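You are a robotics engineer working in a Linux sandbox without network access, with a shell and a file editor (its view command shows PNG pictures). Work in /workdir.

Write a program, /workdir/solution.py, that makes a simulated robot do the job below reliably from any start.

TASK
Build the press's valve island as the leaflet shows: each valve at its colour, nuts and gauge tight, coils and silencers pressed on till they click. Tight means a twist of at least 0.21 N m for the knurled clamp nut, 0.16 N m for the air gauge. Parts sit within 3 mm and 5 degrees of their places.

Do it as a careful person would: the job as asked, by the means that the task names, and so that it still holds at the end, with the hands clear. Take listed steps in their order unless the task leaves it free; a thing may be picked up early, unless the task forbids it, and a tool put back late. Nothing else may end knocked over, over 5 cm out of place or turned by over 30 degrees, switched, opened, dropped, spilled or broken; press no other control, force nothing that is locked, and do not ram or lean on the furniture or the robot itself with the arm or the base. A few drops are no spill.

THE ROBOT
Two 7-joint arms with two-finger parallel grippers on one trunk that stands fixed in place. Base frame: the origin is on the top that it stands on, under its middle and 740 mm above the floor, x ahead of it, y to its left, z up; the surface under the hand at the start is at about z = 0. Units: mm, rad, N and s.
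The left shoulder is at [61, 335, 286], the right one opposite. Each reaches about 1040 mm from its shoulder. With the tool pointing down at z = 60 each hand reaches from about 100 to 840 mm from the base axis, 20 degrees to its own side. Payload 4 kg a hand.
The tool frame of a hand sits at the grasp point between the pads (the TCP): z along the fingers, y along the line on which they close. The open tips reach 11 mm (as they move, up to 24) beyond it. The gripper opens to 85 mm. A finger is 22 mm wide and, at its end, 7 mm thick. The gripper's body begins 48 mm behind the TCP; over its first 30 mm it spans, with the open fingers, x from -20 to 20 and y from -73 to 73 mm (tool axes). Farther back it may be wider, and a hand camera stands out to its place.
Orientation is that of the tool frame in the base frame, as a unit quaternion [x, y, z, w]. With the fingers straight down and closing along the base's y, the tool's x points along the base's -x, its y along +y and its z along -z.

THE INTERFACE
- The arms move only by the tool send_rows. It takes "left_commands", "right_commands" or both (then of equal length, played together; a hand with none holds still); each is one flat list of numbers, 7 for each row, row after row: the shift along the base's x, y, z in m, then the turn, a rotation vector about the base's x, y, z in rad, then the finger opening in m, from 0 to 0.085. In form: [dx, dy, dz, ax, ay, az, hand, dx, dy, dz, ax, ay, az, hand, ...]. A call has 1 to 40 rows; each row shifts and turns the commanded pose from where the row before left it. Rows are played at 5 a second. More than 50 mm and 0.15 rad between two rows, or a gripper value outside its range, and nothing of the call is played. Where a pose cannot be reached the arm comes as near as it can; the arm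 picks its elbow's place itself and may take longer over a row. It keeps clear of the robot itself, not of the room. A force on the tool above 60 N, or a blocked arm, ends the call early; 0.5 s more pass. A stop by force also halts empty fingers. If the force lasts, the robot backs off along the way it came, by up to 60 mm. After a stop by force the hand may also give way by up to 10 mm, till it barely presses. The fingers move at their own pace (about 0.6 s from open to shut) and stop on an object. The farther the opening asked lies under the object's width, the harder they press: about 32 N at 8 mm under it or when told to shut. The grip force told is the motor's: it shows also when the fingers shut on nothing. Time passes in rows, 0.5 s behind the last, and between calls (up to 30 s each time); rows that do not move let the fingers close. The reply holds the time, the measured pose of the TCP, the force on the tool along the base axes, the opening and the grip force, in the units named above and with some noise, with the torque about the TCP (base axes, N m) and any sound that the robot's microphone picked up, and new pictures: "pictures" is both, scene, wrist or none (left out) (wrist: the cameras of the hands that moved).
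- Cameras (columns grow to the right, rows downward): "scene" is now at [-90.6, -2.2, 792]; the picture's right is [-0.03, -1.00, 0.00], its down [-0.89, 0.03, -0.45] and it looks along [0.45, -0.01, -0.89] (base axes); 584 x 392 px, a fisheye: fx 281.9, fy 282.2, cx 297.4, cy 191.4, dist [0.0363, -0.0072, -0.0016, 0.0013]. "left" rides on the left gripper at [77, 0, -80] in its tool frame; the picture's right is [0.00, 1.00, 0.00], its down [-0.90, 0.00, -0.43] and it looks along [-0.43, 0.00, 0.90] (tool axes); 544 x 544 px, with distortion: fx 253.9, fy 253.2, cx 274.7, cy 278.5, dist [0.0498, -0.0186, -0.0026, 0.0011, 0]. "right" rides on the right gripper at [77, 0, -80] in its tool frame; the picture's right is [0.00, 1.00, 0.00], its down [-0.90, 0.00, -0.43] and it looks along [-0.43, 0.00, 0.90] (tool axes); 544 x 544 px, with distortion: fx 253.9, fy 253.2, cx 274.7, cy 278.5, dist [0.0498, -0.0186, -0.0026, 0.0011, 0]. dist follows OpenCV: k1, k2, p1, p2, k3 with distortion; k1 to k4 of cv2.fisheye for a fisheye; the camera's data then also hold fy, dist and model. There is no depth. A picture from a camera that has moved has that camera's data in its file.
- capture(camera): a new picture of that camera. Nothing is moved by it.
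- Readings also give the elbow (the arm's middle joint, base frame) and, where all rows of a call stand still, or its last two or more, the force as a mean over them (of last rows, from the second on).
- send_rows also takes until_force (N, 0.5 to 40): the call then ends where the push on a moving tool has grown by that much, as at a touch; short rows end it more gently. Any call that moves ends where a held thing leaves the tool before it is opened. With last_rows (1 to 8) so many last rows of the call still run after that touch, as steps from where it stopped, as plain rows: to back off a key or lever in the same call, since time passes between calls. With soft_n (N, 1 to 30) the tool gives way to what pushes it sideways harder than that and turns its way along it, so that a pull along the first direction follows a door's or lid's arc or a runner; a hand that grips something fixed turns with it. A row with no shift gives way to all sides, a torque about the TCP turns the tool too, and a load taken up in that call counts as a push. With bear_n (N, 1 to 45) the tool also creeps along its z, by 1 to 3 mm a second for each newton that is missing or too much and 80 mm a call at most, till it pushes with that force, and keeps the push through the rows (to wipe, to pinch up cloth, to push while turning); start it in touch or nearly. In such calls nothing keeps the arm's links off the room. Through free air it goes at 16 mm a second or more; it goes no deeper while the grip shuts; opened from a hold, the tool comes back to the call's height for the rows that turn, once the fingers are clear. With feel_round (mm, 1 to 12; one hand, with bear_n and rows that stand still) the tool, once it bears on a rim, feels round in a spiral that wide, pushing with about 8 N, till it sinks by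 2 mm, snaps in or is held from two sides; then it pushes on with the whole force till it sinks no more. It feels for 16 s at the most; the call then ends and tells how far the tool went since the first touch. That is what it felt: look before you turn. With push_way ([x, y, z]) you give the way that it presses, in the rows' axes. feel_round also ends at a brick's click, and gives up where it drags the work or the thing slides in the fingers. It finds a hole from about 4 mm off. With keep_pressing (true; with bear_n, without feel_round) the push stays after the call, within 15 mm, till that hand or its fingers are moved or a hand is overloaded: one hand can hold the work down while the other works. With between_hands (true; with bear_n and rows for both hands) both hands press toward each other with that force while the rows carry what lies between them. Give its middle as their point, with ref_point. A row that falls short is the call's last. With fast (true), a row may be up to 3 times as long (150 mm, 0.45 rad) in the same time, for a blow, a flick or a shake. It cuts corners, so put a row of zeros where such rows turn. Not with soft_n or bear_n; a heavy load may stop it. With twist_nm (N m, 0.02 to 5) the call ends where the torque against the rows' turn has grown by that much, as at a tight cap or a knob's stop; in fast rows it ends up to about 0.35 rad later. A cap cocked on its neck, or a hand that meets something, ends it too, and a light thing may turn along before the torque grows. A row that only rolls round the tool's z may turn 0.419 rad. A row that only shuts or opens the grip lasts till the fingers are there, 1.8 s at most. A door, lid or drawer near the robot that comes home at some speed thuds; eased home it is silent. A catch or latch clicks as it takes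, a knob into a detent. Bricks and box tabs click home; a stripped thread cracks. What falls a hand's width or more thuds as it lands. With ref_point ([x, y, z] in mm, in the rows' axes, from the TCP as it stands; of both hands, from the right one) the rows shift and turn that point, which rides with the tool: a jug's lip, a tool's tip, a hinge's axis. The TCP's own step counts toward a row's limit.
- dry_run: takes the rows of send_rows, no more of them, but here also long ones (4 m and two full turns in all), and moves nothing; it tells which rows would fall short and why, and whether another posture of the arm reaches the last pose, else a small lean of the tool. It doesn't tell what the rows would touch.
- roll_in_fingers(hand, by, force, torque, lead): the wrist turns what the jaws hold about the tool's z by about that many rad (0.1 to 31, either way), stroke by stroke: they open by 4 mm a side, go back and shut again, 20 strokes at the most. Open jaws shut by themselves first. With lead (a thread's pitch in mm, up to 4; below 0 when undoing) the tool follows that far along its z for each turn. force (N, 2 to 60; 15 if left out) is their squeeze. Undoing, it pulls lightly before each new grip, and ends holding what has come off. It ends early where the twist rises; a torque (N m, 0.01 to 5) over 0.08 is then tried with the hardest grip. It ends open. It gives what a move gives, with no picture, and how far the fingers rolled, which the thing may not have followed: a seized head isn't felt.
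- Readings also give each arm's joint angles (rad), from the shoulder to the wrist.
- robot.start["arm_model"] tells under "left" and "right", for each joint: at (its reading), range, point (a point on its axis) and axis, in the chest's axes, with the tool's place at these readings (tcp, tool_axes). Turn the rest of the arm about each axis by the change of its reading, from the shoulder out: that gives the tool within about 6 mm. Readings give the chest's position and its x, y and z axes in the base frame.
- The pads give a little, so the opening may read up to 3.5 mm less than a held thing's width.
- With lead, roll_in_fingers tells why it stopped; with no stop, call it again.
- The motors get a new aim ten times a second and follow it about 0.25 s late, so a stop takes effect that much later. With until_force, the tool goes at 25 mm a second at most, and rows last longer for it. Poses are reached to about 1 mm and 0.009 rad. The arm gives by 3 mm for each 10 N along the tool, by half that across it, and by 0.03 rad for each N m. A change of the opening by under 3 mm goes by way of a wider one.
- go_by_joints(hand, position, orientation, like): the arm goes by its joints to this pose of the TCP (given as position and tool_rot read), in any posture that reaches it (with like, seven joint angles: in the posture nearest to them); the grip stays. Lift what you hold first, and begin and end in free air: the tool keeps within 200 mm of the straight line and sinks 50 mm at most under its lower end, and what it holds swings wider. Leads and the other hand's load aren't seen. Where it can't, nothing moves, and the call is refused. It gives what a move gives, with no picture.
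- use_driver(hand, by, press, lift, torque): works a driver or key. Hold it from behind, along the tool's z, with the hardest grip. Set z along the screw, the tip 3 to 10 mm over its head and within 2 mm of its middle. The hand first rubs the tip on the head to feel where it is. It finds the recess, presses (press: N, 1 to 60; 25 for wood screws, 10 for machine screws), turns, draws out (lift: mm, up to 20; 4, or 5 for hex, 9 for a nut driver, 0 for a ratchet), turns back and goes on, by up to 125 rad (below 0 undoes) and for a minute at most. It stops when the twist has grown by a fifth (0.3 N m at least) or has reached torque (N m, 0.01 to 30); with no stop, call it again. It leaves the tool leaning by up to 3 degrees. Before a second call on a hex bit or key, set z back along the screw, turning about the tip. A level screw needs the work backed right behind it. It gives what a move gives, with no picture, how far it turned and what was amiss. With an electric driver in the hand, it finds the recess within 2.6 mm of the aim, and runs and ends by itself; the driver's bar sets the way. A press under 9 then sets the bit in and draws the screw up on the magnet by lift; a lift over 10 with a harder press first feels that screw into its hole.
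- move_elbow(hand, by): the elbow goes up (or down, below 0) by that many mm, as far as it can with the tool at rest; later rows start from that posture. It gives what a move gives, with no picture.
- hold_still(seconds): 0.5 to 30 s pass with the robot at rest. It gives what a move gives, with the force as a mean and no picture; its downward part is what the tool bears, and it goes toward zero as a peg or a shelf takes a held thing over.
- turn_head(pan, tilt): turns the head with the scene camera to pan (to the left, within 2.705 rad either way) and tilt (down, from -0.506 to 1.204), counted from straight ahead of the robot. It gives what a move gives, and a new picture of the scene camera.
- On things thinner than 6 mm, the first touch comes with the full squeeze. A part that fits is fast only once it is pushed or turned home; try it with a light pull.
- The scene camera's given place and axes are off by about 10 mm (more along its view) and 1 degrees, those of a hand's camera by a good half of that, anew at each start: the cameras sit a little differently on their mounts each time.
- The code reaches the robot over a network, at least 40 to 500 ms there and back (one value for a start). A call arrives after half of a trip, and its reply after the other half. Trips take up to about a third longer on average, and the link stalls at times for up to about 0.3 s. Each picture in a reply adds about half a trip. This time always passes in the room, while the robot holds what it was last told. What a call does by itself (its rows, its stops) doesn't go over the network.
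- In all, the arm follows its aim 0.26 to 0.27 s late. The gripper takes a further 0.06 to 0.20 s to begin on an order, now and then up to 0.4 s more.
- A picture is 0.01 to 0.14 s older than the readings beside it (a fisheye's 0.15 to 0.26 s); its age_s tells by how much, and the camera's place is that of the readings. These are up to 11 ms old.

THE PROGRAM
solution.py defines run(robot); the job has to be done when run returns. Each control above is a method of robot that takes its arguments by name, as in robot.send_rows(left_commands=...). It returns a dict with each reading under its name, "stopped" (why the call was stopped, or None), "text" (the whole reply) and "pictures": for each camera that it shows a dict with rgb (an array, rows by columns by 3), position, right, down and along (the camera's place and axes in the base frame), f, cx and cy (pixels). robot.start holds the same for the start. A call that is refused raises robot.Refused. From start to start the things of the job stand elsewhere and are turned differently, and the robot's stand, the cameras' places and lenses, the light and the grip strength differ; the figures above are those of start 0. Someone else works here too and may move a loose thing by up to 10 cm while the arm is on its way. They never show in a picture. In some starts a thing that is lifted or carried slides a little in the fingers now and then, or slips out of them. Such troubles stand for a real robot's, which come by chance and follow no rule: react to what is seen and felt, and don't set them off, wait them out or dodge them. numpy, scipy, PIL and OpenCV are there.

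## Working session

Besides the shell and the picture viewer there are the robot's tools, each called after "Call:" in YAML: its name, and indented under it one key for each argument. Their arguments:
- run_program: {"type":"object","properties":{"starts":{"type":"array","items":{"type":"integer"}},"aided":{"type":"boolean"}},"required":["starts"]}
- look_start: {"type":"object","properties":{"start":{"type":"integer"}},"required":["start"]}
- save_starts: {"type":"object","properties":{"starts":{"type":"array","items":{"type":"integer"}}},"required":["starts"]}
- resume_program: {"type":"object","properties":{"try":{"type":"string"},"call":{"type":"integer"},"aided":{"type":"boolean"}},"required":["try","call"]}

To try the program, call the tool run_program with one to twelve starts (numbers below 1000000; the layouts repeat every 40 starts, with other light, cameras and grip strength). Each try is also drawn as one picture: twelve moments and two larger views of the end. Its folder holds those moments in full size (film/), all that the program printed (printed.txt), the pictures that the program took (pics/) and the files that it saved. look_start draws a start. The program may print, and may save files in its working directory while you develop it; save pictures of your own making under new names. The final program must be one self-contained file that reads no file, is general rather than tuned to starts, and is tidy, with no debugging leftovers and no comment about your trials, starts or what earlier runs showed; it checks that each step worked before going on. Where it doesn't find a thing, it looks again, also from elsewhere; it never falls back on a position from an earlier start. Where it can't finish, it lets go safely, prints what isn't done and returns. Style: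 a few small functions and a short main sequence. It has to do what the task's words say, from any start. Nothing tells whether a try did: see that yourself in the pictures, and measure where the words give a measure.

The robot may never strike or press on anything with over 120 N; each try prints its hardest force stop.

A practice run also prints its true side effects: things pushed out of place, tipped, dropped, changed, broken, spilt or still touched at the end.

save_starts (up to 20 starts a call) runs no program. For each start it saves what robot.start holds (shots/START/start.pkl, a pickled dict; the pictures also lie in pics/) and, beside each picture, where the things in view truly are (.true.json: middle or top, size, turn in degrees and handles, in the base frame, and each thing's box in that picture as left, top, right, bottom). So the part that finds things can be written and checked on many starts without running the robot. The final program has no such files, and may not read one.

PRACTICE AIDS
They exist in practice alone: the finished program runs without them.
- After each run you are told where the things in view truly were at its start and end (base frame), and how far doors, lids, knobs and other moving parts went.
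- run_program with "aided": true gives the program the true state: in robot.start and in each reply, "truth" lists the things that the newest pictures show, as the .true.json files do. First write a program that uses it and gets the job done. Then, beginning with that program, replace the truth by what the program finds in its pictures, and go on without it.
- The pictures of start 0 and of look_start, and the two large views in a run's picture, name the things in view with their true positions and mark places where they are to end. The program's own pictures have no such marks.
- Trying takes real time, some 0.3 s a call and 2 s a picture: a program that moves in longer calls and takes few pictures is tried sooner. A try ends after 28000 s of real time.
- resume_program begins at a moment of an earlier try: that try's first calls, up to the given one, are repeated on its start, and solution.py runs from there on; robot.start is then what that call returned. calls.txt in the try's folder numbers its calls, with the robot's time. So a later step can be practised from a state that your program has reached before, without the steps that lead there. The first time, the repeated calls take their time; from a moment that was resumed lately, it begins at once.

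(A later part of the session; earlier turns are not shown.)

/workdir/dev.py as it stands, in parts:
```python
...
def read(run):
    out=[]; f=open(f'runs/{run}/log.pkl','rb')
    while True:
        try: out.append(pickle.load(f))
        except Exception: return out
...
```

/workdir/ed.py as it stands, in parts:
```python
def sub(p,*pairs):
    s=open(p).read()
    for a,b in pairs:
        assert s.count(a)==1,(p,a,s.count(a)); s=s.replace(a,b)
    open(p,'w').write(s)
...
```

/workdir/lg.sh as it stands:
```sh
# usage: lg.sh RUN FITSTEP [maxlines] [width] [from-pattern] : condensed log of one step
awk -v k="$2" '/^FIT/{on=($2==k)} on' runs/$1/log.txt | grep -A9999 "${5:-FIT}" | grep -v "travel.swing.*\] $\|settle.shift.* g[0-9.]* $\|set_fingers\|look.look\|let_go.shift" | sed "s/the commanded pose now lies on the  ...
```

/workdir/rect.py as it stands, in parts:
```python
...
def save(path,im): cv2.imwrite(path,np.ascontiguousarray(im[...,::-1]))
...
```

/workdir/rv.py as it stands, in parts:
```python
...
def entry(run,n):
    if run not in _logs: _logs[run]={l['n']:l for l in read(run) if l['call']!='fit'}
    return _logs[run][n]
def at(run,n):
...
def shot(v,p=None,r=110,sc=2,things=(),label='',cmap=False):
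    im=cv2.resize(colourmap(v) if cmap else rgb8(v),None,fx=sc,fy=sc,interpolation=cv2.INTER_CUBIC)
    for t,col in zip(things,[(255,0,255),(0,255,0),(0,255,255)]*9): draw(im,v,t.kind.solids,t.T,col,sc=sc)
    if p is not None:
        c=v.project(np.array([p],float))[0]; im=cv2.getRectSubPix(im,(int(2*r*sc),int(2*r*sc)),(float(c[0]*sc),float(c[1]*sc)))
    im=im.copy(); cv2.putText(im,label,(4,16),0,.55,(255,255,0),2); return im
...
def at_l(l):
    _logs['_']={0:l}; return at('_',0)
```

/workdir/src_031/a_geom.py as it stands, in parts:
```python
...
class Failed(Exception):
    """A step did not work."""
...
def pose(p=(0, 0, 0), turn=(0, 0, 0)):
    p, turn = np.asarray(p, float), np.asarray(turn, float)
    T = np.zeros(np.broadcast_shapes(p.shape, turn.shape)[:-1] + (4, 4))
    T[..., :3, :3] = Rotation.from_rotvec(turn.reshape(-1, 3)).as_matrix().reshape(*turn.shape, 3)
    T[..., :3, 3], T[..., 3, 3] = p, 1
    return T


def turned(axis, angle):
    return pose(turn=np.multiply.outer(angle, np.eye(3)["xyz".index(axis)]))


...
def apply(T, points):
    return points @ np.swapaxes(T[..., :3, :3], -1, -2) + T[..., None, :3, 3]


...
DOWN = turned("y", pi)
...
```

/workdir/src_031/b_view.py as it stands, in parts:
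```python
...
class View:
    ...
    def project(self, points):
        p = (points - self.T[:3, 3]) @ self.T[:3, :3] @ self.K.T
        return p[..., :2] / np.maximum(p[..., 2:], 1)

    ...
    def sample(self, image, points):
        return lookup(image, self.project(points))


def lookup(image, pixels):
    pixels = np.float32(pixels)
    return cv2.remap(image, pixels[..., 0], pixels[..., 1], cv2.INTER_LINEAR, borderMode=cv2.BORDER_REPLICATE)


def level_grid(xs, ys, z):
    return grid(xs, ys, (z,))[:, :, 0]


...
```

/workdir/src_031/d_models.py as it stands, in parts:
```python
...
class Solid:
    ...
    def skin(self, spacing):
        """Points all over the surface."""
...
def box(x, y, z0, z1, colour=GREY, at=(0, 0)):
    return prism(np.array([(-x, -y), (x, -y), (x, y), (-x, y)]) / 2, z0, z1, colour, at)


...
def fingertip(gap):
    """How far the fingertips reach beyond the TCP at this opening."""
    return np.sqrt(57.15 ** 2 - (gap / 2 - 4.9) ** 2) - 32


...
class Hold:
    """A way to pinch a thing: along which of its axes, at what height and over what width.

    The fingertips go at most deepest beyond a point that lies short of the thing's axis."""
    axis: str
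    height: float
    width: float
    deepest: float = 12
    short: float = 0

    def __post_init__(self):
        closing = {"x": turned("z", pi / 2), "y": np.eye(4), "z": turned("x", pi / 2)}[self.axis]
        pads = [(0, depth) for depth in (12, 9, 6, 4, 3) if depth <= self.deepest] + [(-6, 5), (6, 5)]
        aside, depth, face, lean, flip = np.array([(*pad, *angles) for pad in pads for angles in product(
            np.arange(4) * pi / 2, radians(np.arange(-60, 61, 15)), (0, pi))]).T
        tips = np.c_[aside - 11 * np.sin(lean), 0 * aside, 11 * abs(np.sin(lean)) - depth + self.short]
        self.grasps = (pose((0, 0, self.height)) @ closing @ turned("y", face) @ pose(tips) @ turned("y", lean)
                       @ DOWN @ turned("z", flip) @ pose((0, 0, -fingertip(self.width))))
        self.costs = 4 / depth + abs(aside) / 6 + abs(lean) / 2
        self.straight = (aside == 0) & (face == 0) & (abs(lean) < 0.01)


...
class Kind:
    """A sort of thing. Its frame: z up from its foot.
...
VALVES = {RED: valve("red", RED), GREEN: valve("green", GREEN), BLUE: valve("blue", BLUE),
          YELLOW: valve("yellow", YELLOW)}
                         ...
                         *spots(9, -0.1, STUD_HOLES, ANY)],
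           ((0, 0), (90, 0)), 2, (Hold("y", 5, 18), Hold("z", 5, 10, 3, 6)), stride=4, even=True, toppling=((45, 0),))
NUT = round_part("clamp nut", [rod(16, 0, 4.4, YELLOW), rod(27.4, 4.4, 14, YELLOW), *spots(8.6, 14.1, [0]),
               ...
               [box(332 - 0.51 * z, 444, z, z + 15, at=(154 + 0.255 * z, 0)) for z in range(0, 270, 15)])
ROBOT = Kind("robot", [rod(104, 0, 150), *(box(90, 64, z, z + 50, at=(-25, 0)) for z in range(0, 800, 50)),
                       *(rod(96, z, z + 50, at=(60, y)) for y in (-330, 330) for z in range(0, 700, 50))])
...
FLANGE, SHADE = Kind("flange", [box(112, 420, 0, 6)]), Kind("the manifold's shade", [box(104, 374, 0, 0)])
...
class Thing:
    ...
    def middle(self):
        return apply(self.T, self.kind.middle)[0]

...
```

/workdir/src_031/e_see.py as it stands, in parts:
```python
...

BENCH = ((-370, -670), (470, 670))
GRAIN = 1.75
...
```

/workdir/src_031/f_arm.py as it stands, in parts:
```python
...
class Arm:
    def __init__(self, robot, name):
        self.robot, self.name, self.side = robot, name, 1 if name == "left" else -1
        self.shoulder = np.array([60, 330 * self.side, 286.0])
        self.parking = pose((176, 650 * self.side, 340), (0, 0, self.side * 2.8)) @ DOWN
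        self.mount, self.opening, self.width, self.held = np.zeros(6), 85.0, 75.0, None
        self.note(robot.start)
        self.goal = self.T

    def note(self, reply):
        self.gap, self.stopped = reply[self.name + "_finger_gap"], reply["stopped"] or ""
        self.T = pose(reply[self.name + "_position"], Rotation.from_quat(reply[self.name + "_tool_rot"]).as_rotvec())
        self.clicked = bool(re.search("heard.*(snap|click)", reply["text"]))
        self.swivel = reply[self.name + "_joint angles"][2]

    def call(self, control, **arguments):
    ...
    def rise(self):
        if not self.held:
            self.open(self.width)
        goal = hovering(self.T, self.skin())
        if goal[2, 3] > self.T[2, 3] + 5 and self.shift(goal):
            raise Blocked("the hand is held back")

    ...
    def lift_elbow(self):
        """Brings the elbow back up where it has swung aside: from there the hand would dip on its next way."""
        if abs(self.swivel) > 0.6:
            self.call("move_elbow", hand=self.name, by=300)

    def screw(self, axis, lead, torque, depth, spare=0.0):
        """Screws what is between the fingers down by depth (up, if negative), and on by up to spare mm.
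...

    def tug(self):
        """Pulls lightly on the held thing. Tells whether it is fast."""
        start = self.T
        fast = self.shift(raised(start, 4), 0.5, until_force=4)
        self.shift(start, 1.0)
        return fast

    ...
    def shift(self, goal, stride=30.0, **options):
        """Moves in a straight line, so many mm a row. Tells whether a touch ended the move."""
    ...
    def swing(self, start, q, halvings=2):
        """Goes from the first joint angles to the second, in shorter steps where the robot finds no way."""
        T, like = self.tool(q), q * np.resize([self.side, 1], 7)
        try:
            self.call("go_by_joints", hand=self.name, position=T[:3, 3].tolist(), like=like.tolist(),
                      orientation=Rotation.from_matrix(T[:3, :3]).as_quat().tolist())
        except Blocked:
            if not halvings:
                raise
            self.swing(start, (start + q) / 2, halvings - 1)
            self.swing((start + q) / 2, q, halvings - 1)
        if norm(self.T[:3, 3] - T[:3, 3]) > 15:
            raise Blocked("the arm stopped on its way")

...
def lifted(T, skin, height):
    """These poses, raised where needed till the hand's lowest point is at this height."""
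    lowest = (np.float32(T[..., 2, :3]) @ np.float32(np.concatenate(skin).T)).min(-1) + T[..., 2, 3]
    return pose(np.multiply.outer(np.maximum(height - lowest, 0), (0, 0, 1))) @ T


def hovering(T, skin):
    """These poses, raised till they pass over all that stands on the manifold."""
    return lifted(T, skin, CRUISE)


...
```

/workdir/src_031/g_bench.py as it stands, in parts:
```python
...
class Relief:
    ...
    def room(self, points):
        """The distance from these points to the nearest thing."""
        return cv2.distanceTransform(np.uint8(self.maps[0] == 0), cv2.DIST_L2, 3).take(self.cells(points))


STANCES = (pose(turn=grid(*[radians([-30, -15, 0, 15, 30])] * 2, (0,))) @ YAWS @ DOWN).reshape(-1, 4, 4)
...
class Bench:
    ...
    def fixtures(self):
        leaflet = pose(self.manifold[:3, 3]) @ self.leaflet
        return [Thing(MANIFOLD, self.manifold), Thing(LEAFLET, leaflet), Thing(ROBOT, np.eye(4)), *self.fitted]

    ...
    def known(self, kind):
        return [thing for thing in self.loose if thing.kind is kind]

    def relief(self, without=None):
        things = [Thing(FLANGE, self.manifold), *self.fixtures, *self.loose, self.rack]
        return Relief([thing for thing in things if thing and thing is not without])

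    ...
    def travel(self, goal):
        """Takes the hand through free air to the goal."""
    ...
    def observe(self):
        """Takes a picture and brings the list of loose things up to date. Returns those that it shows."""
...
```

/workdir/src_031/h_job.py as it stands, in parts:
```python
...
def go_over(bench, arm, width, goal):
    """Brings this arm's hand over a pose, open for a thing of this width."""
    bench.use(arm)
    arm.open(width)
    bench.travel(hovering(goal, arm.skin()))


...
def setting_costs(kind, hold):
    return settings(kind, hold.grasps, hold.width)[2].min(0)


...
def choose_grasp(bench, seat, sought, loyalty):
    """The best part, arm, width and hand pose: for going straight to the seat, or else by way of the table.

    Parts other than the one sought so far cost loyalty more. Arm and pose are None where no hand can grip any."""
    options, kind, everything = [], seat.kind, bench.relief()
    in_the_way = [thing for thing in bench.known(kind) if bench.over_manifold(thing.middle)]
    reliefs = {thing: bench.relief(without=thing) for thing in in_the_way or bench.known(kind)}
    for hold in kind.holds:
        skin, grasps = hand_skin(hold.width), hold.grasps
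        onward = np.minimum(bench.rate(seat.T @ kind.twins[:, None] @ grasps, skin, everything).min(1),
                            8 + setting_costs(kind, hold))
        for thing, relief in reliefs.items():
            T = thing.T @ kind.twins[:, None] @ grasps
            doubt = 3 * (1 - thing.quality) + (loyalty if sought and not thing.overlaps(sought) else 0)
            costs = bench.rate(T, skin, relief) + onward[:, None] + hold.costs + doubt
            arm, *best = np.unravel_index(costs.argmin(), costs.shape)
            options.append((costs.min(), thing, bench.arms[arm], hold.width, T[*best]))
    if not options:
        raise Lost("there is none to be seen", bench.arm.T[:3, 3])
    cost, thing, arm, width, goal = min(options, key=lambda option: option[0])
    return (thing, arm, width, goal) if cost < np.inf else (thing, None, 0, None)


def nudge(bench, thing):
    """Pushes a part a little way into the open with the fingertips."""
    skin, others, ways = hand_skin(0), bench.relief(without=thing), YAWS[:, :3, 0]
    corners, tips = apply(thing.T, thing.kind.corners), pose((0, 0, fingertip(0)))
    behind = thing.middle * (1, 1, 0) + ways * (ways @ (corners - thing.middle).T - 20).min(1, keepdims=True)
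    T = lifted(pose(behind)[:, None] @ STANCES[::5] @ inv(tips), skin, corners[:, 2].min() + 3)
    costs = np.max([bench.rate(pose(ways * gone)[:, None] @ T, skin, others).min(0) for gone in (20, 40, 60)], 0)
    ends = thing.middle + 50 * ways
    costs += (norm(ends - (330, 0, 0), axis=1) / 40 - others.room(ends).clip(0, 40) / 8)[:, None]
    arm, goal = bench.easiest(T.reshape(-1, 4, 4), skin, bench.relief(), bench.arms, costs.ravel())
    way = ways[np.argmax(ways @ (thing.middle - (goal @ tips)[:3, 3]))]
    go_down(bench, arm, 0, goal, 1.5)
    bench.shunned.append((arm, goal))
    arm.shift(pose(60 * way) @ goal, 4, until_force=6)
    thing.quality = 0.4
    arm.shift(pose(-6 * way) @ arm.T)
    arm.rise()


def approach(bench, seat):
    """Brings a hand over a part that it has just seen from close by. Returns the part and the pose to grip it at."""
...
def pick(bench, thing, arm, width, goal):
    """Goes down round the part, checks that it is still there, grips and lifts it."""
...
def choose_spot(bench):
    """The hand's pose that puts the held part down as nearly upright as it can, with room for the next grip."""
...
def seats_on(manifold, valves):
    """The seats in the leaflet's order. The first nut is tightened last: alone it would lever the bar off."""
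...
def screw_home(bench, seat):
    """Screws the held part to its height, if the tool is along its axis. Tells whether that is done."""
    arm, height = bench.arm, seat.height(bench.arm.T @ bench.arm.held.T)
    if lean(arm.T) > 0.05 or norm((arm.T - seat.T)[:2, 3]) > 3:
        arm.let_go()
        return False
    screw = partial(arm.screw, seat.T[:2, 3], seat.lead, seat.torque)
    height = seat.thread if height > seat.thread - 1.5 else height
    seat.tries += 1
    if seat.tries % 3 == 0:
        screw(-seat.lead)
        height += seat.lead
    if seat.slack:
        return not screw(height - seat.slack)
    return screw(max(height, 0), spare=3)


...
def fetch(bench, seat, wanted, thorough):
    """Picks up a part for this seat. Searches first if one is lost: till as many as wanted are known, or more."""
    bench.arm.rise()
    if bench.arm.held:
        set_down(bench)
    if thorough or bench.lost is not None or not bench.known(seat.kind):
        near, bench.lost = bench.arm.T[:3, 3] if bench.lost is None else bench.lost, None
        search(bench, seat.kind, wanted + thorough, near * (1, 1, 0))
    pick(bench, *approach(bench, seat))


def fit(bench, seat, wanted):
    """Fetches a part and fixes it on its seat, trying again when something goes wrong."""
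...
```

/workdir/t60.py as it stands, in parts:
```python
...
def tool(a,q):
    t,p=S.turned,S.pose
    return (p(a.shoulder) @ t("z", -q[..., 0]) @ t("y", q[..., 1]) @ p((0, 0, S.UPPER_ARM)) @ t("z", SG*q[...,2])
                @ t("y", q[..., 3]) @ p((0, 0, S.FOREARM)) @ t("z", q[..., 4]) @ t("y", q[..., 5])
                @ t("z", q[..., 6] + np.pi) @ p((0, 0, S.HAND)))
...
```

View /workdir/pics/m.png

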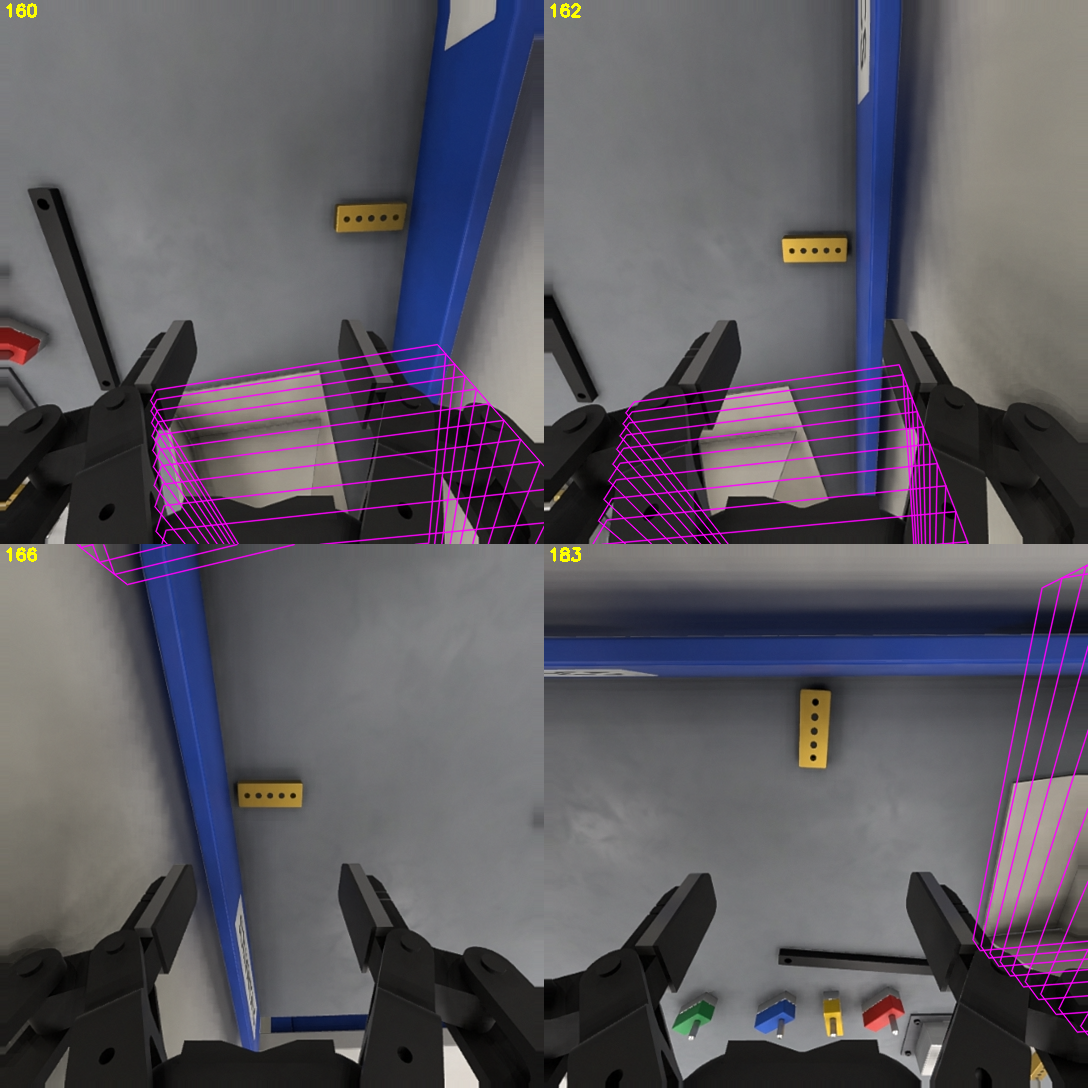

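View /workdir/runs/031_start114/film.png

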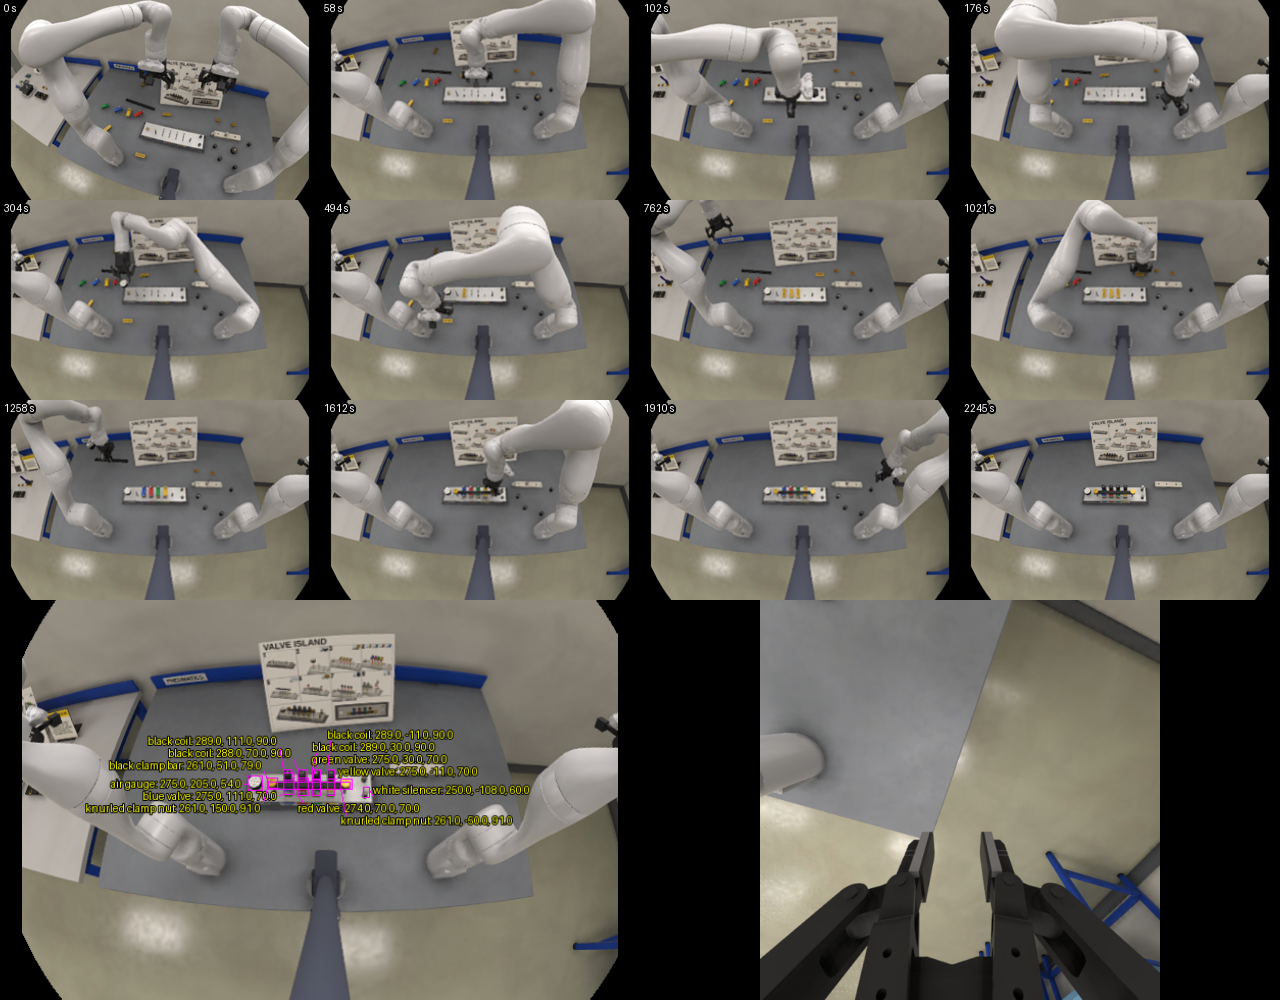

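```bash
cd /workdir; cat > t61.py <<'P'
"the rail's foot in the manifold's frame, from hand pictures"
from rv import *
import glob,rv
for d in sys.argv[1:]:
    run=d[5:]; res=[]
    for l in read(run):
        if l['call']=='fit' or not l['r'].get('pictures') or 'observe' not in l['stack']: continue
        if l['n']>60: break
        b,v=at_l(l)
        xs=np.arange(440,540,.5); ys=np.arange(-660,661,10.)
        P=S.apply(b.manifold,S.level_grid(xs,ys,0)); px=v.project(P)
        ok=((px>2)&(px<541)).all(-1).all(0)&(S.lookup(np.uint8(v.hidden),px)==0).all(0)
        blue=v.sample(v.colours,P)[...,S.BLUE]>0
        ok&=blue[-20:].all(0)&~blue[:20].any(0)
        res+=list(zip(ys[ok],xs[blue.argmax(0)][ok]))
    res=np.array(res)
    if len(res): print(run,b.manifold[:2,3],len(res),np.percentile(res[:,1],[5,50,95]),res[:,0].min(),res[:,0].max())
    else: print(run,'none')
P
python3 t61.py runs/031_* runs/029_start{99,129,130}; python3 - <<'P'
from rv import *
for n in (162,183):
    b,v=at('031_start114',n); y=v.T[1,3]
    xs=np.arange(700,860,.5)
    for z in (0,63):
        P=np.stack([xs,0*xs+y+30,0*xs+z],-1)[None]; rgb=v.sample(v.rgb,P)[0]; blue=(rgb[:,2]>1.6*rgb[:,0])&(rgb[:,2]>90)
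        print(n,v.T[:3,3],z,xs[blue][[0,-1]]-b.manifold[0,3])
P
```

```text
031_start101 [275.3 150. ] 21 [494.5 494.5 518. ] -380.0 90.0
031_start102 [275.2  50.3] 36 [493.5 494.5 495. ] -650.0 360.0
031_start104 [225.1  99.6] 91 [494.  501.5 504. ] -660.0 470.0
031_start109 [274.9  50. ] 41 [493.5 496.  496.5] -660.0 380.0
031_start111 [274.9  49.7] 39 [493.  495.  495.5] -660.0 380.0
031_start113 [275.2  -0.1] 17 [493.5 494.  494. ] -250.0 410.0
031_start114 [274.8  50. ] 52 [493.5 495.  495.5] -650.0 370.0
031_start117 [224.9  -0. ] 30 [493. 493. 494.] -480.0 450.0
031_start126 [224.7  50.1] 64 [493.5 494.  494.5] -660.0 440.0
031_start58 [275.   99.8] 74 [494. 495. 496.] -660.0 450.0
031_start80 [ 274.9 -100.1] 33 [492. 494. 495.] 270.0 450.0
031_start84 [275.1  49.7] 70 [493.5 494.5 503.1] -640.0 370.0
029_start99 [225.1 200.1] 68 [493.5 496.  497.3] -470.0 380.0
029_start129 [ 225.1 -200.2] 34 [492.5 493.  496.5] -400.0 440.0
029_start130 [ 225.1 -199.9] 33 [493.5 495.  495.5] -420.0 440.0
162 [739.1 460.3 221.4] 0 [494.2 522.2]
162 [739.1 460.3 221.4] 63 [492.2 505.7]
183 [752.  383.9 215.5] 0 [494.2 515.7]
183 [752.  383.9 215.5] 63 [489.2 504.7]
```

```bash
cd /workdir; awk -v k=4 '/^FIT/{on=($2==k)} on' runs/031_start114/log.txt | grep -A999 "#199 " | grep "TROUBLE\|^ plan\|^ seen\|^ held\|thud\|onseat" | cut -c1-170 | head -50; echo; awk -v k=9 '/^FIT/{on=($2==k)} on' runs/031_start113/log.txt | grep "TROUBLE\|^ plan\|^ seen\|^ held\|thud\|onseat\|PIC" | sed 's/ F\[.*//; s/look.look n2//' | cut -c1-150 | head -70
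```

```text
 seen plate 427,-104 t0 q1.00; coil 197,-245 t0 q1.00; coil 270,-208 t0 q1.00; silencer 339,-179 t0 q0.93; nut 446,-328 t0 q0.81
 seen silencer 353,-269 t0 q0.75; plate 427,-104 t0 q1.00; coil 197,-244 t0 q0.98; coil 321,-440 t0 q1.00; coil 270,-207 t0 q1.00; nut 459,-215 t0 q0.94; nut 446,-328 t0 
 seen silencer 354,-270 t0 q0.71; plate 428,-104 t0 q1.00; coil 321,-441 t0 q1.00; nut 459,-215 t0 q0.98; nut 445,-328 t0 q0.97; coil 270,-208 t0 q1.00; silencer 339,-178
 seen plate 427,-104 t0 q0.91; silencer 339,-178 t0 q0.95; nut 446,-328 t0 q0.98; nut 458,-215 t0 q1.00
 seen silencer 354,-269 t0 q0.94; plate 428,-104 t0 q0.99; coil 161,-343 t0 q1.00; coil 198,-244 t0 q1.00; coil 271,-207 t0 q1.00; nut 460,-215 t0 q0.98; nut 447,-329 t0 
 seen nut 446,-328 t0 q0.95; nut 459,-215 t0 q0.69
 seen silencer 354,-269 t0 q0.79; plate 428,-104 t0 q1.00; nut 446,-328 t0 q0.98; nut 459,-215 t0 q1.00
 seen bar 454,323 t0 q0.96; blueV 365,445 t0 q0.96; yellowV 361,365 t0 q0.99; redV 370,299 t0 q0.95; silencer 339,-178 t0 q0.89
 seen coil 323,-441 t0 q1.00; coil 199,-245 t0 q1.00; silencer 341,-179 t0 q0.93; coil 272,-208 t0 q1.00; nut 460,-216 t0 q0.92; nut 447,-329 t0 q0.88
 seen plate 427,-103 t0 q1.00
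 seen nut 460,-215 t0 q1.00; silencer 340,-178 t0 q0.98; coil 323,-441 t0 q1.00; coil 272,-207 t0 q1.00; coil 161,-343 t0 q1.00; coil 198,-244 t0 q1.00
 seen yellowV 361,365 t0 q0.95; redV 371,299 t0 q0.94; plate 429,-105 t0 q0.86; coil 272,-209 t0 q1.00; silencer 341,-181 t0 q0.91
 seen nut 447,-328 t0 q0.93; coil 322,-439 t0 q1.00
 seen 
 seen coil 272,-208 t0 q0.98
 seen coil 199,-244 t0 q1.00; coil 162,-344 t0 q1.00
 seen silencer 356,-269 t0 q0.51; coil 199,-243 t0 q0.90; nut 447,-328 t0 q0.99; coil 162,-342 t0 q1.00; coil 323,-439 t0 q1.00
 seen silencer 354,-269 t0 q0.79; coil 198,-244 t0 q1.00; plate 428,-104 t0 q1.00; nut 446,-328 t0 q0.97; coil 271,-206 t0 q0.98; nut 459,-215 t0 q0.98; silencer 340,-178
 seen bar 453,322 t0 q0.97; greenV 363,555 t0 q0.93; blueV 364,444 t0 q0.98; yellowV 360,365 t0 q1.00; redV 371,297 t0 q0.93
 seen 
 seen yellowV 361,365 t0 q0.97; bar 453,323 t0 q0.84; redV 370,299 t0 q0.94
 seen bar 453,323 t0 q0.97; blueV 364,444 t0 q0.95; yellowV 360,365 t0 q0.96; redV 380,292 t0 q0.81
 seen coil 162,-342 t0 q1.00
 seen coil 199,-248 t0 q0.85
 seen greenV 364,553 t0 q0.83
 seen bar 453,321 t0 q0.97; yellowV 360,364 t0 q0.99; blueV 364,443 t0 q0.97; redV 369,297 t0 q0.94; greenV 362,555 t0 q0.97
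 seen bar 453,322 t0 q0.96; yellowV 360,365 t0 q0.99; greenV 369,548 t0 q0.79
 seen yellowV 360,365 t0 q0.96
 plan throttle plate (428.6 -104.0 0.1 y0 t0) q1.00 left w 56 (428.6 -104.0 22.4 y0 t-0)
 seen silencer 354,-269 t0 q0.69; plate 428,-104 t0 q1.00; nut 459,-215 t0 q0.98
 plan throttle plate (428.4 -104.3 0.1 y1 t0) q1.00 left w 56 (428.4 -104.3 22.4 y1 t-0)
 held (275.0 -10.0 125.3 y-90 t0) q0.94 in hand [1.1, 0.1, 16.3]
 held (274.6 -10.9 34.4 y-90 t0) q0.89 in hand [1.2, 0.1, 16.4]
 onseat [0.0, 0.0, -1.4]

 plan clamp bar (536.4 307.2 0.1 y17 t0) q0.88 NO GRASP
   #314 880s l   (509.6 352.7 139.8 y-60 t-0)
 seen bar 535,306 t0 q0.93
 plan clamp bar (535.9 306.9 0.1 y17 t0) q0.93 NO GRASP
   #325 913s l   (540.2 302.7 142.7 y135 t-21)
 seen bar 534,311 t0 q0.89
 plan clamp bar (534.6 311.3 0.1 y19 t0) q0.89 NO GRASP
   #334 946s l   (508.0 357.0 140.2 y-60 t-0)
 seen bar 534,310 t0 q0.92
 plan clamp bar (534.7 310.0 0.1 y19 t0) q0.92 NO GRASP
   #343 975s l   (478.5 264.0 151.7 y61 t-15)
 seen bar 534,310 t0 q0.88
 plan clamp bar (535.0 310.1 0.1 y19 t0) q0.88 NO GRASP
   #354 1012s l   (572.9 347.2 140.1 y-135 t-0)
 seen bar 533,302 t0 q0.89
 plan clamp bar (533.0 302.9 0.1 y16 t0) q0.89 NO GRASP
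   #370 1057s l   (496.0 340.3 140.0 y-45 t-0)
 seen bar 533,300 t0 q0.93
 plan clamp bar (533.8 300.4 0.1 y17 t0) q0.93 NO GRASP
   #381 1090s l   (514.6 282.2 151.6 y103 t-21)
 seen bar 534,300 t0 q0.95; coil 435,-328 t0 q0.88
 plan clamp bar (534.3 300.7 0.1 y17 t0) q0.95 NO GRASP
   #391 1123s l   (560.6 346.8 139.8 y-120 t-0)
 seen bar 534,300 t0 q0.94
TROUBLE Failed it is not where it seemed to be
 plan clamp bar (534.3 300.3 0.1 y17 t0) q0.94 NO GRASP
   #392 1125s l   (560.5 346.8 139.7 y-120 t-0)
 seen bar 534,300 t0 q0.94
 plan clamp bar (534.2 300.3 0.1 y17 t0) q0.94 NO GRASP
   #404 1160s r   (506.8 263.3 159.6 y131 t-30)
 seen bar 538,302 t0 q0.92
 plan clamp bar (538.9 302.3 0.1 y17 t0) q0.92 NO GRASP
   #415 1192s l   (507.4 355.1 152.4 y-90 t-15)
 seen bar 538,301 t0 q0.93
 plan clamp bar (538.8 301.8 0.1 y17 t0) q0.93 NO GRASP
   #425 1224s l   (492.8 275.6 139.5 y30 t-0)
 seen bar 491,286 t0 q0.87
 plan clamp bar (491.7 287.0 0.1 y18 t0) q0.87 NO GRASP
   #435 1251s l   (512.1 319.6 154.1 y-178 t-21)
 seen bar 495,284 t0 q0.73
 plan clamp bar (495.5 284.4 0.1 y18 t0) q0.73 NO GRASP
   #445 1282s l   (449.6 311.1 139.9 y-30 t-0)
 seen bar 465,275 t0 q0.95
 plan clamp bar (465.3 275.1 0.1 y18 t0) q0.95 NO GRASP
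   #455 1309s l   (451.2 224.1 140.3 y75 t-0)
 seen bar 465,275 t0 q0.80
 plan clamp bar (465.4 275.1 0.1 y18 t0) q0.80 NO GRASP
   #465 1341s l   (479.5 326.1 140.1 y-105 t-0)
 seen bar 465,274 t0 q0.94
TROUBLE Failed it is not where it seemed to be
 plan clamp bar (465.8 274.8 0.1 y18 t0) q0.94 NO GRASP
   #466 1343s l   (479.5 326.2 140.1 y-105 t-0)
 seen bar 465,274 t0 q0.94
 plan clamp bar (465.8 274.9 0.1 y18 t0) q0.94 NO GRASP
   #476 1379s l   (503.1 269.5 150.5 y136 t-15)
 seen bar 465,274 t0 q0.95
 plan clamp bar (465.5 274.9 0.1 y18 t0) q0.95 NO GRASP
   #485 1413s l   (465.7 327.6 140.3 y-90 t-0)
 seen bar 465,274 t0 q0.94
 plan clamp bar (465.4 274.6 0.1 y18 t0) q0.94 NO GRASP
   #495 1443s l   (427.3 237.3 140.0 y45 t-0)
 seen bar 465,274 t0 q0.77
 plan clamp bar (465.4 274.9 0.1 y18 t0) q0.77 NO GRASP
   #505 1471s l   (516.5 293.1 152.5 y165 t-15)
 seen bar 447,269 t0 q0.94
 plan clamp bar (447.1 269.5 0.1 y18 t0) q0.94 left w 18 (447.1 269.5 27.1 y-162 t-0)
   #510 1498s l   (445.8 269.9 27.0 y-162 t-0)
   #516 1512s l   (261.7 -0.6 152.1 y-90 t-0)
 held (261.5 0.1 125.0 y90 t1) q0.85 in hand [-0.8, 0.1, 22.1]
   #523 1527s l   (261.5 0.8 104.2 y-90 t-0)
```

```bash
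cd /workdir; python3 - <<'P'
from rv import *
ims=[]
for n in (314,343,354,505):
    b,v=at('031_start113',n); ims.append(shot(v,sc=1,label=str(n),things=[b.fixtures[1]]))
np.set_printoptions(precision=3); print(b.manifold[:3,3], b.fixtures[1].T)
save('pics/m.png',mont(ims,2))
b,v=at('031_start113',314); print([(t.kind.name,t.middle.round()) for t in b.loose if t.middle[1]>0])
P
sed -n '/#315 /,/#334 /p' runs/031_start113/log.txt | sed "s/the commanded pose now lies on the row's line, as far along as the tool got/TOUCH/" | cut -c1-160
```

```text
[275.168  -0.133   0.   ] [[  0.999   0.052   0.    479.168]
 [ -0.052   0.999   0.     41.867]
 [  0.      0.      1.      0.   ]
 [  0.      0.      0.      1.   ]]
[('clamp bar', array([536., 307.,   5.]))]
   #315 884s l open.set_fingers n3  (509.6 352.7 139.7 y-60 t-0) F[1, 0, 0] g9.3 
   #316 891s l travel.swing n0  (517.8 344.5 289.0 y71 t-6) F[0, 0, -1] g9.3 q[-0.1, 0.4, 0.0, 1.4, -0.1, 1.3, -1.1] 
   #317 893s l travel.swing n0  (666.0 312.9 152.1 y75 t-15) F[0, 0, 0] g9.3 q[-0.1, 0.8, 0.0, 1.1, -0.3, 1.2, -1.1] 
   #318 899s l settle.shift n25 until=5 (665.1 313.4 30.2 y74 t-15) F[0, 0, -1] g9.3 
   #319 902s l nudge.shift n15 until=6 (605.8 314.5 30.1 y75 t-15) F[0, 0, 1] g9.3 
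   #320 903s l nudge.shift n1  (613.3 314.6 29.5 y75 t-15) F[0, 0, 1] g9.3 
   #321 905s l rise.shift n5  (611.2 312.8 155.0 y75 t-15) F[-1, 0, -1] g9.3 
   #322 907s l open.set_fingers n3  (611.4 312.8 154.7 y75 t-15) F[0, 0, 0] g84.6 
   #323 910s l travel.swing n0  (510.9 303.0 202.4 y124 t-18) F[-2, 0, 0] g84.6 q[-0.1, 0.3, 0.0, 1.9, -0.4, 0.8, -1.8] 
   #324 912s l travel.swing n0  (540.5 302.4 142.6 y135 t-21) F[0, 1, 0] g84.6 q[-0.1, 0.5, 0.0, 1.9, -0.6, 0.6, -1.8] 
   #325 913s l look.look n2  (540.2 302.7 142.7 y135 t-21) F[1, 0, 0] g84.6  PIC
 seen bar 534,311 t0 q0.89
 plan clamp bar (534.6 311.3 0.1 y19 t0) q0.89 NO GRASP
   #326 916s l open.set_fingers n3  (540.2 302.6 142.6 y135 t-21) F[0, 0, 0] g10.0 
   #327 919s l travel.swing n0  (405.7 310.8 149.9 y150 t-0) F[0, -1, 0] g10.0 q[0.1, 0.3, 0.0, 2.1, -0.0, 0.8, -2.6] 
   #328 925s l settle.shift n25 until=5 (405.9 310.5 27.0 y150 t-0) F[0, 0, 1] g10.0 
   #329 929s l nudge.shift n15 until=6 (466.2 312.7 29.1 y150 t-0) F[0, 0, 0] g10.0 
   #330 930s l nudge.shift n1  (459.6 313.9 28.5 y150 t-0) F[0, 0, 0] g10.0 
   #331 932s l rise.shift n5  (457.0 313.5 152.7 y150 t-0) F[-1, 0, 0] g10.0 
   #332 934s l open.set_fingers n3  (457.0 313.6 152.4 y150 t-0) F[1, 0, -1] g85.3 
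   #333 945s l travel.swing n0  (508.0 357.1 140.3 y-60 t-0) F[0, -1, 0] g85.3 q[-0.1, 0.5, -0.0, 1.8, 0.0, 0.9, 1.1] 
   #334 946s l look.look n2  (508.0 357.0 140.2 y-60 t-0) F[1, -1, 0] g85.3  PIC
```

View /workdir/pics/m.png

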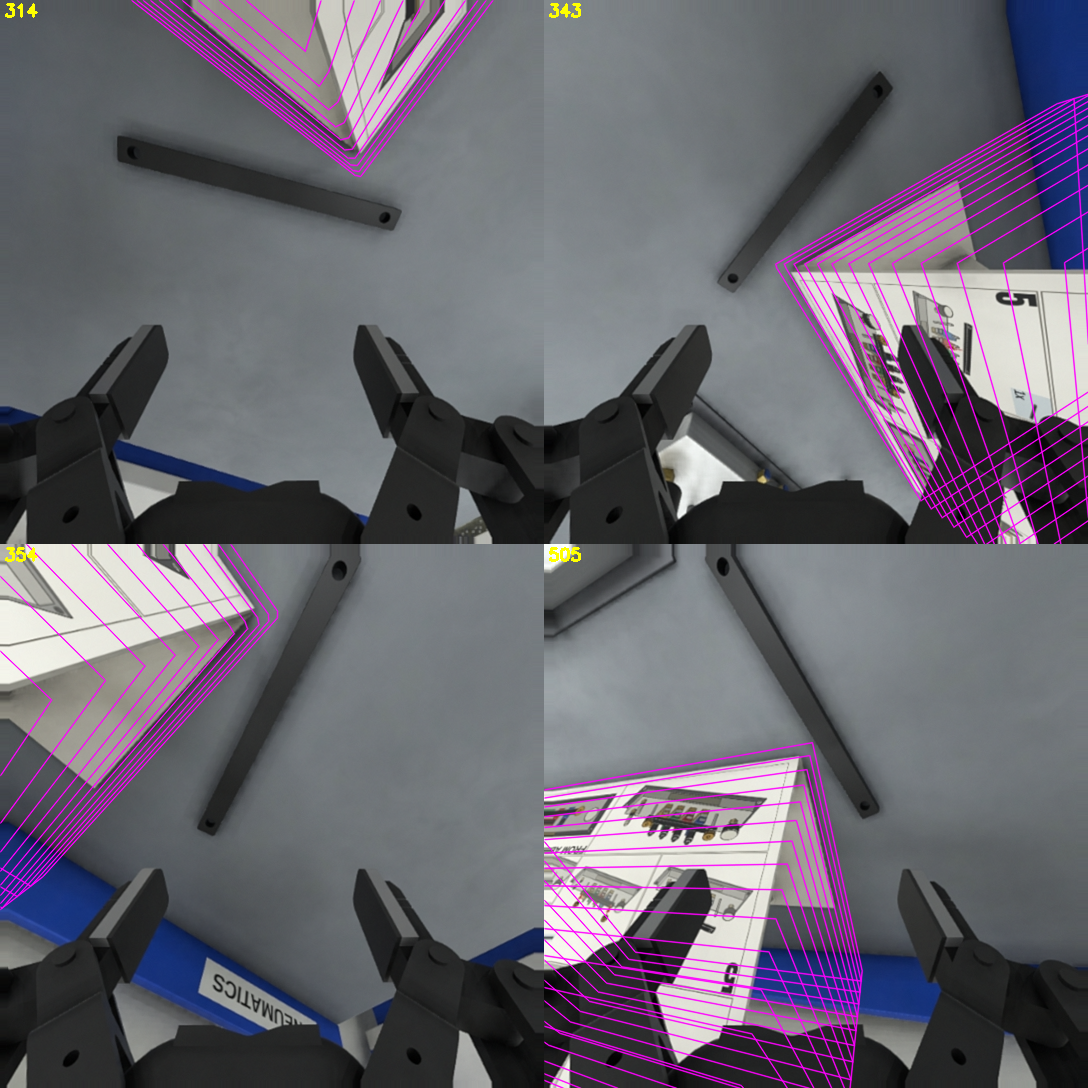

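```bash
cd /workdir; python3 - <<'P'
from ed import *
sub('src/d_models.py',
('''    The fingertips go at most deepest beyond a point that lies short of the thing's axis."""''',
 '''    The fingertips go at most deepest beyond a point that lies short of the thing's axis, and so far along its x."""'''),
('''    short: float = 0

''','''    short: float = 0
    along: float = 0

'''),
('''        self.grasps = (pose((0, 0, self.height)) @ closing @ turned("y", face) @ pose(tips) @ turned("y", lean)
                       @ DOWN @ turned("z", flip) @ pose((0, 0, -fingertip(self.width))))
        self.costs = 4 / depth + abs(aside) / 6 + abs(lean) / 2
''','''        self.grasps = (pose((self.along, 0, self.height)) @ closing @ turned("y", face) @ pose(tips)
                       @ turned("y", lean) @ DOWN @ turned("z", flip) @ pose((0, 0, -fingertip(self.width))))
        self.costs = 4 / depth + (abs(aside) + self.along) / 6 + abs(lean) / 2
'''),
('''           ((0, 0), (90, 0)), 2, (Hold("y", 5, 18), Hold("z", 5, 10, 3, 6)), stride=4, even=True, toppling=((45, 0),))''',
 '''           ((0, 0), (90, 0)), 2, (Hold("y", 5, 18), Hold("z", 5, 10, 3, 6), Hold("y", 5, 18, along=60),
                                  Hold("z", 5, 10, along=60), Hold("y", 5, 18, along=95)),
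           stride=4, even=True, toppling=((45, 0),))'''),
('''ROBOT = Kind("robot",''','''WALL = Kind("the bench's back rail and the wall", [box(20, 1400, 0, 66, at=(502, 0)), box(200, 3000, 0, 900, at=(615, 0))])
ROBOT = Kind("robot",'''))
sub('src/e_see.py',('BENCH = ((-370, -670), (470, 670))','BENCH = ((-370, -670), (488, 670))'))
sub('src/g_bench.py',('''        things = [Thing(FLANGE, self.manifold), *self.fixtures, *self.loose, self.rack]''',
'''        things = [Thing(FLANGE, self.manifold), Thing(WALL, self.manifold), *self.fixtures, *self.loose, self.rack]'''))
sub('src/f_arm.py',
('''        self.swivel = reply[self.name + "_joint angles"][2]
''','''        self.angles = self.mirror * reply[self.name + "_joint angles"]
'''),
('''        self.shoulder = np.array([60, 330 * self.side, 286.0])
''','''        self.shoulder, self.mirror = np.array([60, 330 * self.side, 286.0]), np.resize([self.side, 1], 7)
'''),
('abs(self.swivel) > 0.6','abs(self.angles[2]) > 0.6'),
('q * np.resize([self.side, 1], 7)','self.mirror * q'),
('''    def tug(self):''','''    def unwind(self):
        """Lifts the hand off and turns the wrist back from the end of its range."""
        self.rise()
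        self.shift(self.T @ turned("z", -self.angles[6] / 2))

    def tug(self):'''))
sub('src/h_job.py',
('''    if seat.slack:
        return not screw(height - seat.slack)
    return screw(max(height, 0), spare=3)
''','''    done = not screw(height - seat.slack) if seat.slack else screw(max(height, 0), spare=3)
    arm.unwind()
    return done
'''),
('''    corners, tips = apply(thing.T, thing.kind.corners), pose((0, 0, fingertip(0)))
    behind = thing.middle * (1, 1, 0) + ways * (ways @ (corners - thing.middle).T - 20).min(1, keepdims=True)
    T = lifted(pose(behind)[:, None] @ STANCES[::5] @ inv(tips), skin, corners[:, 2].min() + 3)
''','''    tips, slant = pose((0, 0, fingertip(0))), abs(ways @ thing.T[:3, :3]) + 1e-6
    touching, clear = (((thing.kind.half + gap) / slant).min(1, keepdims=True) for gap in (8, 20))
    behind = thing.middle * (1, 1, 0) - clear * ways
    T = lifted(pose(behind)[:, None] @ STANCES[::5] @ inv(tips), skin, thing.foot + 3)
'''),
('''    costs += (norm(ends - (330, 0, 0), axis=1) / 40 - others.room(ends).clip(0, 40) / 8)[:, None]
''','''    costs += (norm(ends - (330, 0, 0), axis=1) / 40 - others.room(ends).clip(0, 40) / 8)[:, None]
    costs += (clear - touching) / 5
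'''))
P
sh build.sh; awk 'length>120' src/[a-s]_*.py; cat t55.py; python3 - <<'P'
from rv import *
np.set_printoptions(precision=3)
for n in (509,510,513,514,515,516,517):
    r=entry('031_start113',n)['r']; print(n,r['left_force'],r['left_torque'],r['left_finger_gap'])
P
```

```text
WALL = Kind("the bench's back rail and the wall", [box(20, 1400, 0, 66, at=(502, 0)), box(200, 3000, 0, 900, at=(615, 0))])
from sim import *
for s in eval(sys.argv[1]):
    b=layout(s)
    if b is None: print(s,'no manifold'); continue
    out=[]
    for seat in S.seats_on(b.manifold,[S.VALVES[c] for c in (S.BLUE,S.RED,S.GREEN,S.YELLOW)]):
        nm=seat.kind.name.split()[-1][:3]
        if b.known(seat.kind) and not seat.started:
            t,a,w,T=S.choose_grasp(b,seat,None,0); b.loose.remove(t)
            if a is None: out.append('%s NOGRASP %s t%.0f'%(nm,t.middle.round(),np.degrees(t.kind.tilt(t.T))))
            else:
                b.arm=a; a.T=a.parking; a.width=w; a.swing=lambda s,q,a=a: setattr(a,'T',a.tool(q)); a.settle=lambda *x: None
                try: b.travel(S.hovering(T,S.hand_skin(w))); a.held=S.Thing(t.kind,S.inv(T)@t.T); a.T=S.hovering(T,a.skin()); b.travel(a.parking)
                except S.Blocked: out.append('%s BLOCKED %s'%(nm,t.middle.round()))
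                a.held=None
                if 0 and t.kind.tilt(t.T)<0.1: out.append('%s lean%.0f %s'%(nm,np.degrees(S.lean(T)),t.middle.round()))
        b.fitted.append(S.Thing(seat.kind,seat.T))
    print(s,b.manifold[:2,3],'; '.join(out),flush=True)
509 [0.2, -0.7, 0.5] [0.0, -0.01, -0.03] 27.6
510 [-0.5, 0.1, 1.0] [0.03, -0.01, 0.02] 27.6
513 [1.2, -0.3, -0.9] [0.04, 0.01, 0.0] 18.0
514 [-1.0, 0.5, -1.4] [-0.01, 0.01, -0.02] 18.0
515 [0.0, 0.4, -1.0] [-0.01, -0.02, 0.02] 18.0
516 [0.5, -0.6, -0.1] [-0.02, -0.04, 0.0] 18.0
517 [0.0, -0.1, -1.0] [0.0, -0.02, -0.01] 18.0
```

```bash
cd /workdir; python3 - <<'P'
from ed import *
sub('src/d_models.py',('''WALL = Kind("the bench's back rail and the wall", [''','''WALL = Kind("back rail and wall", ['''))
sub('src/h_job.py',
('''skin, everything).min(1),
                            8 + setting_costs(kind, hold))''','''skin, everything).min(1) + hold.along,
                            8 + setting_costs(kind, hold))'''),
('''    pick(bench, *approach(bench, seat))
''','''    pick(bench, *approach(bench, seat))
    if norm(bench.arm.held.middle - (0, 0, fingertip(bench.arm.width))) > 40:
        raise Failed("it is held too far from its middle")
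'''))
P
sh build.sh; awk 'length>120' src/[a-s]_*.py; cat > t62.py <<'P'
from rv import *
import time
from z_p import _p
def seats(b): return S.seats_on(b.manifold,[S.VALVES[c] for c in (S.BLUE,S.RED,S.GREEN,S.YELLOW)])
def fake(b):
    for a in b.arms:
        a.swing=lambda s,q,a=a: (setattr(a,'T',a.tool(q)),print('   ',a.name,_p(a.T)))
        a.settle=lambda T,*x,a=a,**k: setattr(a,'T',T)
        a.shift=lambda T,*x,a=a,**k: (setattr(a,'T',T),print('    shift',a.name,_p(a.T)))[0]
        a.call=lambda *x,**k: None
for run,n,k in (('031_start113',314,9),('031_start114',162,4)):
    b,v=at(run,n); b.observe(); fake(b); t0=time.time()
    t,a,w,T=S.choose_grasp(b,seats(b)[k],None,0); print(run,_p(t.T),a and (a.name,w,_p(T)),time.time()-t0)
    S.go_over(b,a,w,T); a.held=S.Thing(t.kind,S.inv(T)@t.T); b.loose.remove(t); a.T=S.hovering(T,a.skin())
    print(' held',a.held.middle); t0=time.time(); g=S.choose_spot(b); print(' spot',_p(g),_p(g@a.held.T),time.time()-t0); b.travel(S.hovering(g,a.skin()))
    b,v=at(run,n); b.observe(); fake(b); t=b.known(t.kind)[0]; print(' nudge'); S.nudge(b,t)
P
cat > z_p.py <<'P'
import numpy as np
def _p(T):
    z = T[:3, 2]; return '(%.1f %.1f %.1f y%.0f t%.0f)' % (*T[:3, 3], np.degrees(np.arctan2(T[1, 0], T[0, 0])), np.degrees(np.arccos(min(abs(z[2]), 1))) * (1 if z[2] > 0 else -1))
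P
grep -n "def fakebench" -A8 dev.py; python3 t62.py
```

```text
51:def fakebench(S,s=0):
52-    class R:
53-        start=pickle.load(open(f'shots/{s}/start.pkl','rb'))
54-    return S.Bench(R)
55-def tname(t): return t.kind.name.split()[-1]
56-def describe(t,TR):
57-    m=min(TR,key=lambda u:np.linalg.norm(np.array(u['centre'])-t.middle)); d=t.middle-m['centre']
58-    ok=all(w in m['name'] for w in t.kind.name.split()) and np.linalg.norm(d)<10 and abs(np.degrees(t.kind.tilt(t.T))-m['tilt'])<30
59-    yaw=np.degrees(np.arctan2(t.T[1,0],t.T[0,0])); per=360/t.kind.folds
031_start113 (535.9 306.9 0.1 y17 t0) ('left', 18, '(444.9 279.8 27.1 y-163 t-0)') 0.30232834815979004
    left (444.9 279.8 150.0 y-163 t-0)
 held [-95.   0.  22.]
 spot (382.5 337.7 29.1 y-120 t-0) (430.0 420.0 2.1 y60 t0) 0.3968496322631836
    left (382.5 337.7 152.1 y-120 t-0)
 nudge
    left (516.0 370.7 289.7 y-4 t-6)
    left (663.5 347.5 152.3 y0 t-15)
    shift left (605.5 332.0 30.3 y-0 t-15)
    shift left (611.3 333.6 30.3 y-0 t-15)
    shift left (611.3 333.6 152.3 y-0 t-15)
031_start114 (730.8 387.3 0.1 y87 t0) ('left', 22, '(723.9 387.7 29.1 y177 t-30)') 0.25455808639526367
    left (723.9 387.7 152.0 y177 t-30)
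 held [ 5.5  0.  23.4]
 spot (426.5 -111.0 31.1 y-120 t-30) (430.0 -105.0 2.1 y150 t0) 0.49141836166381836
    left (615.7 373.7 548.7 y167 t-64)
    left (609.6 67.5 319.9 y25 t-23)
    left (426.5 -111.0 154.1 y-120 t-30)
 nudge
    left (726.4 417.7 154.9 y49 t-30)
    shift left (710.9 359.7 32.9 y49 t-30)
    shift left (712.4 365.5 32.9 y49 t-30)
    shift left (712.4 365.5 154.9 y49 t-30)
```

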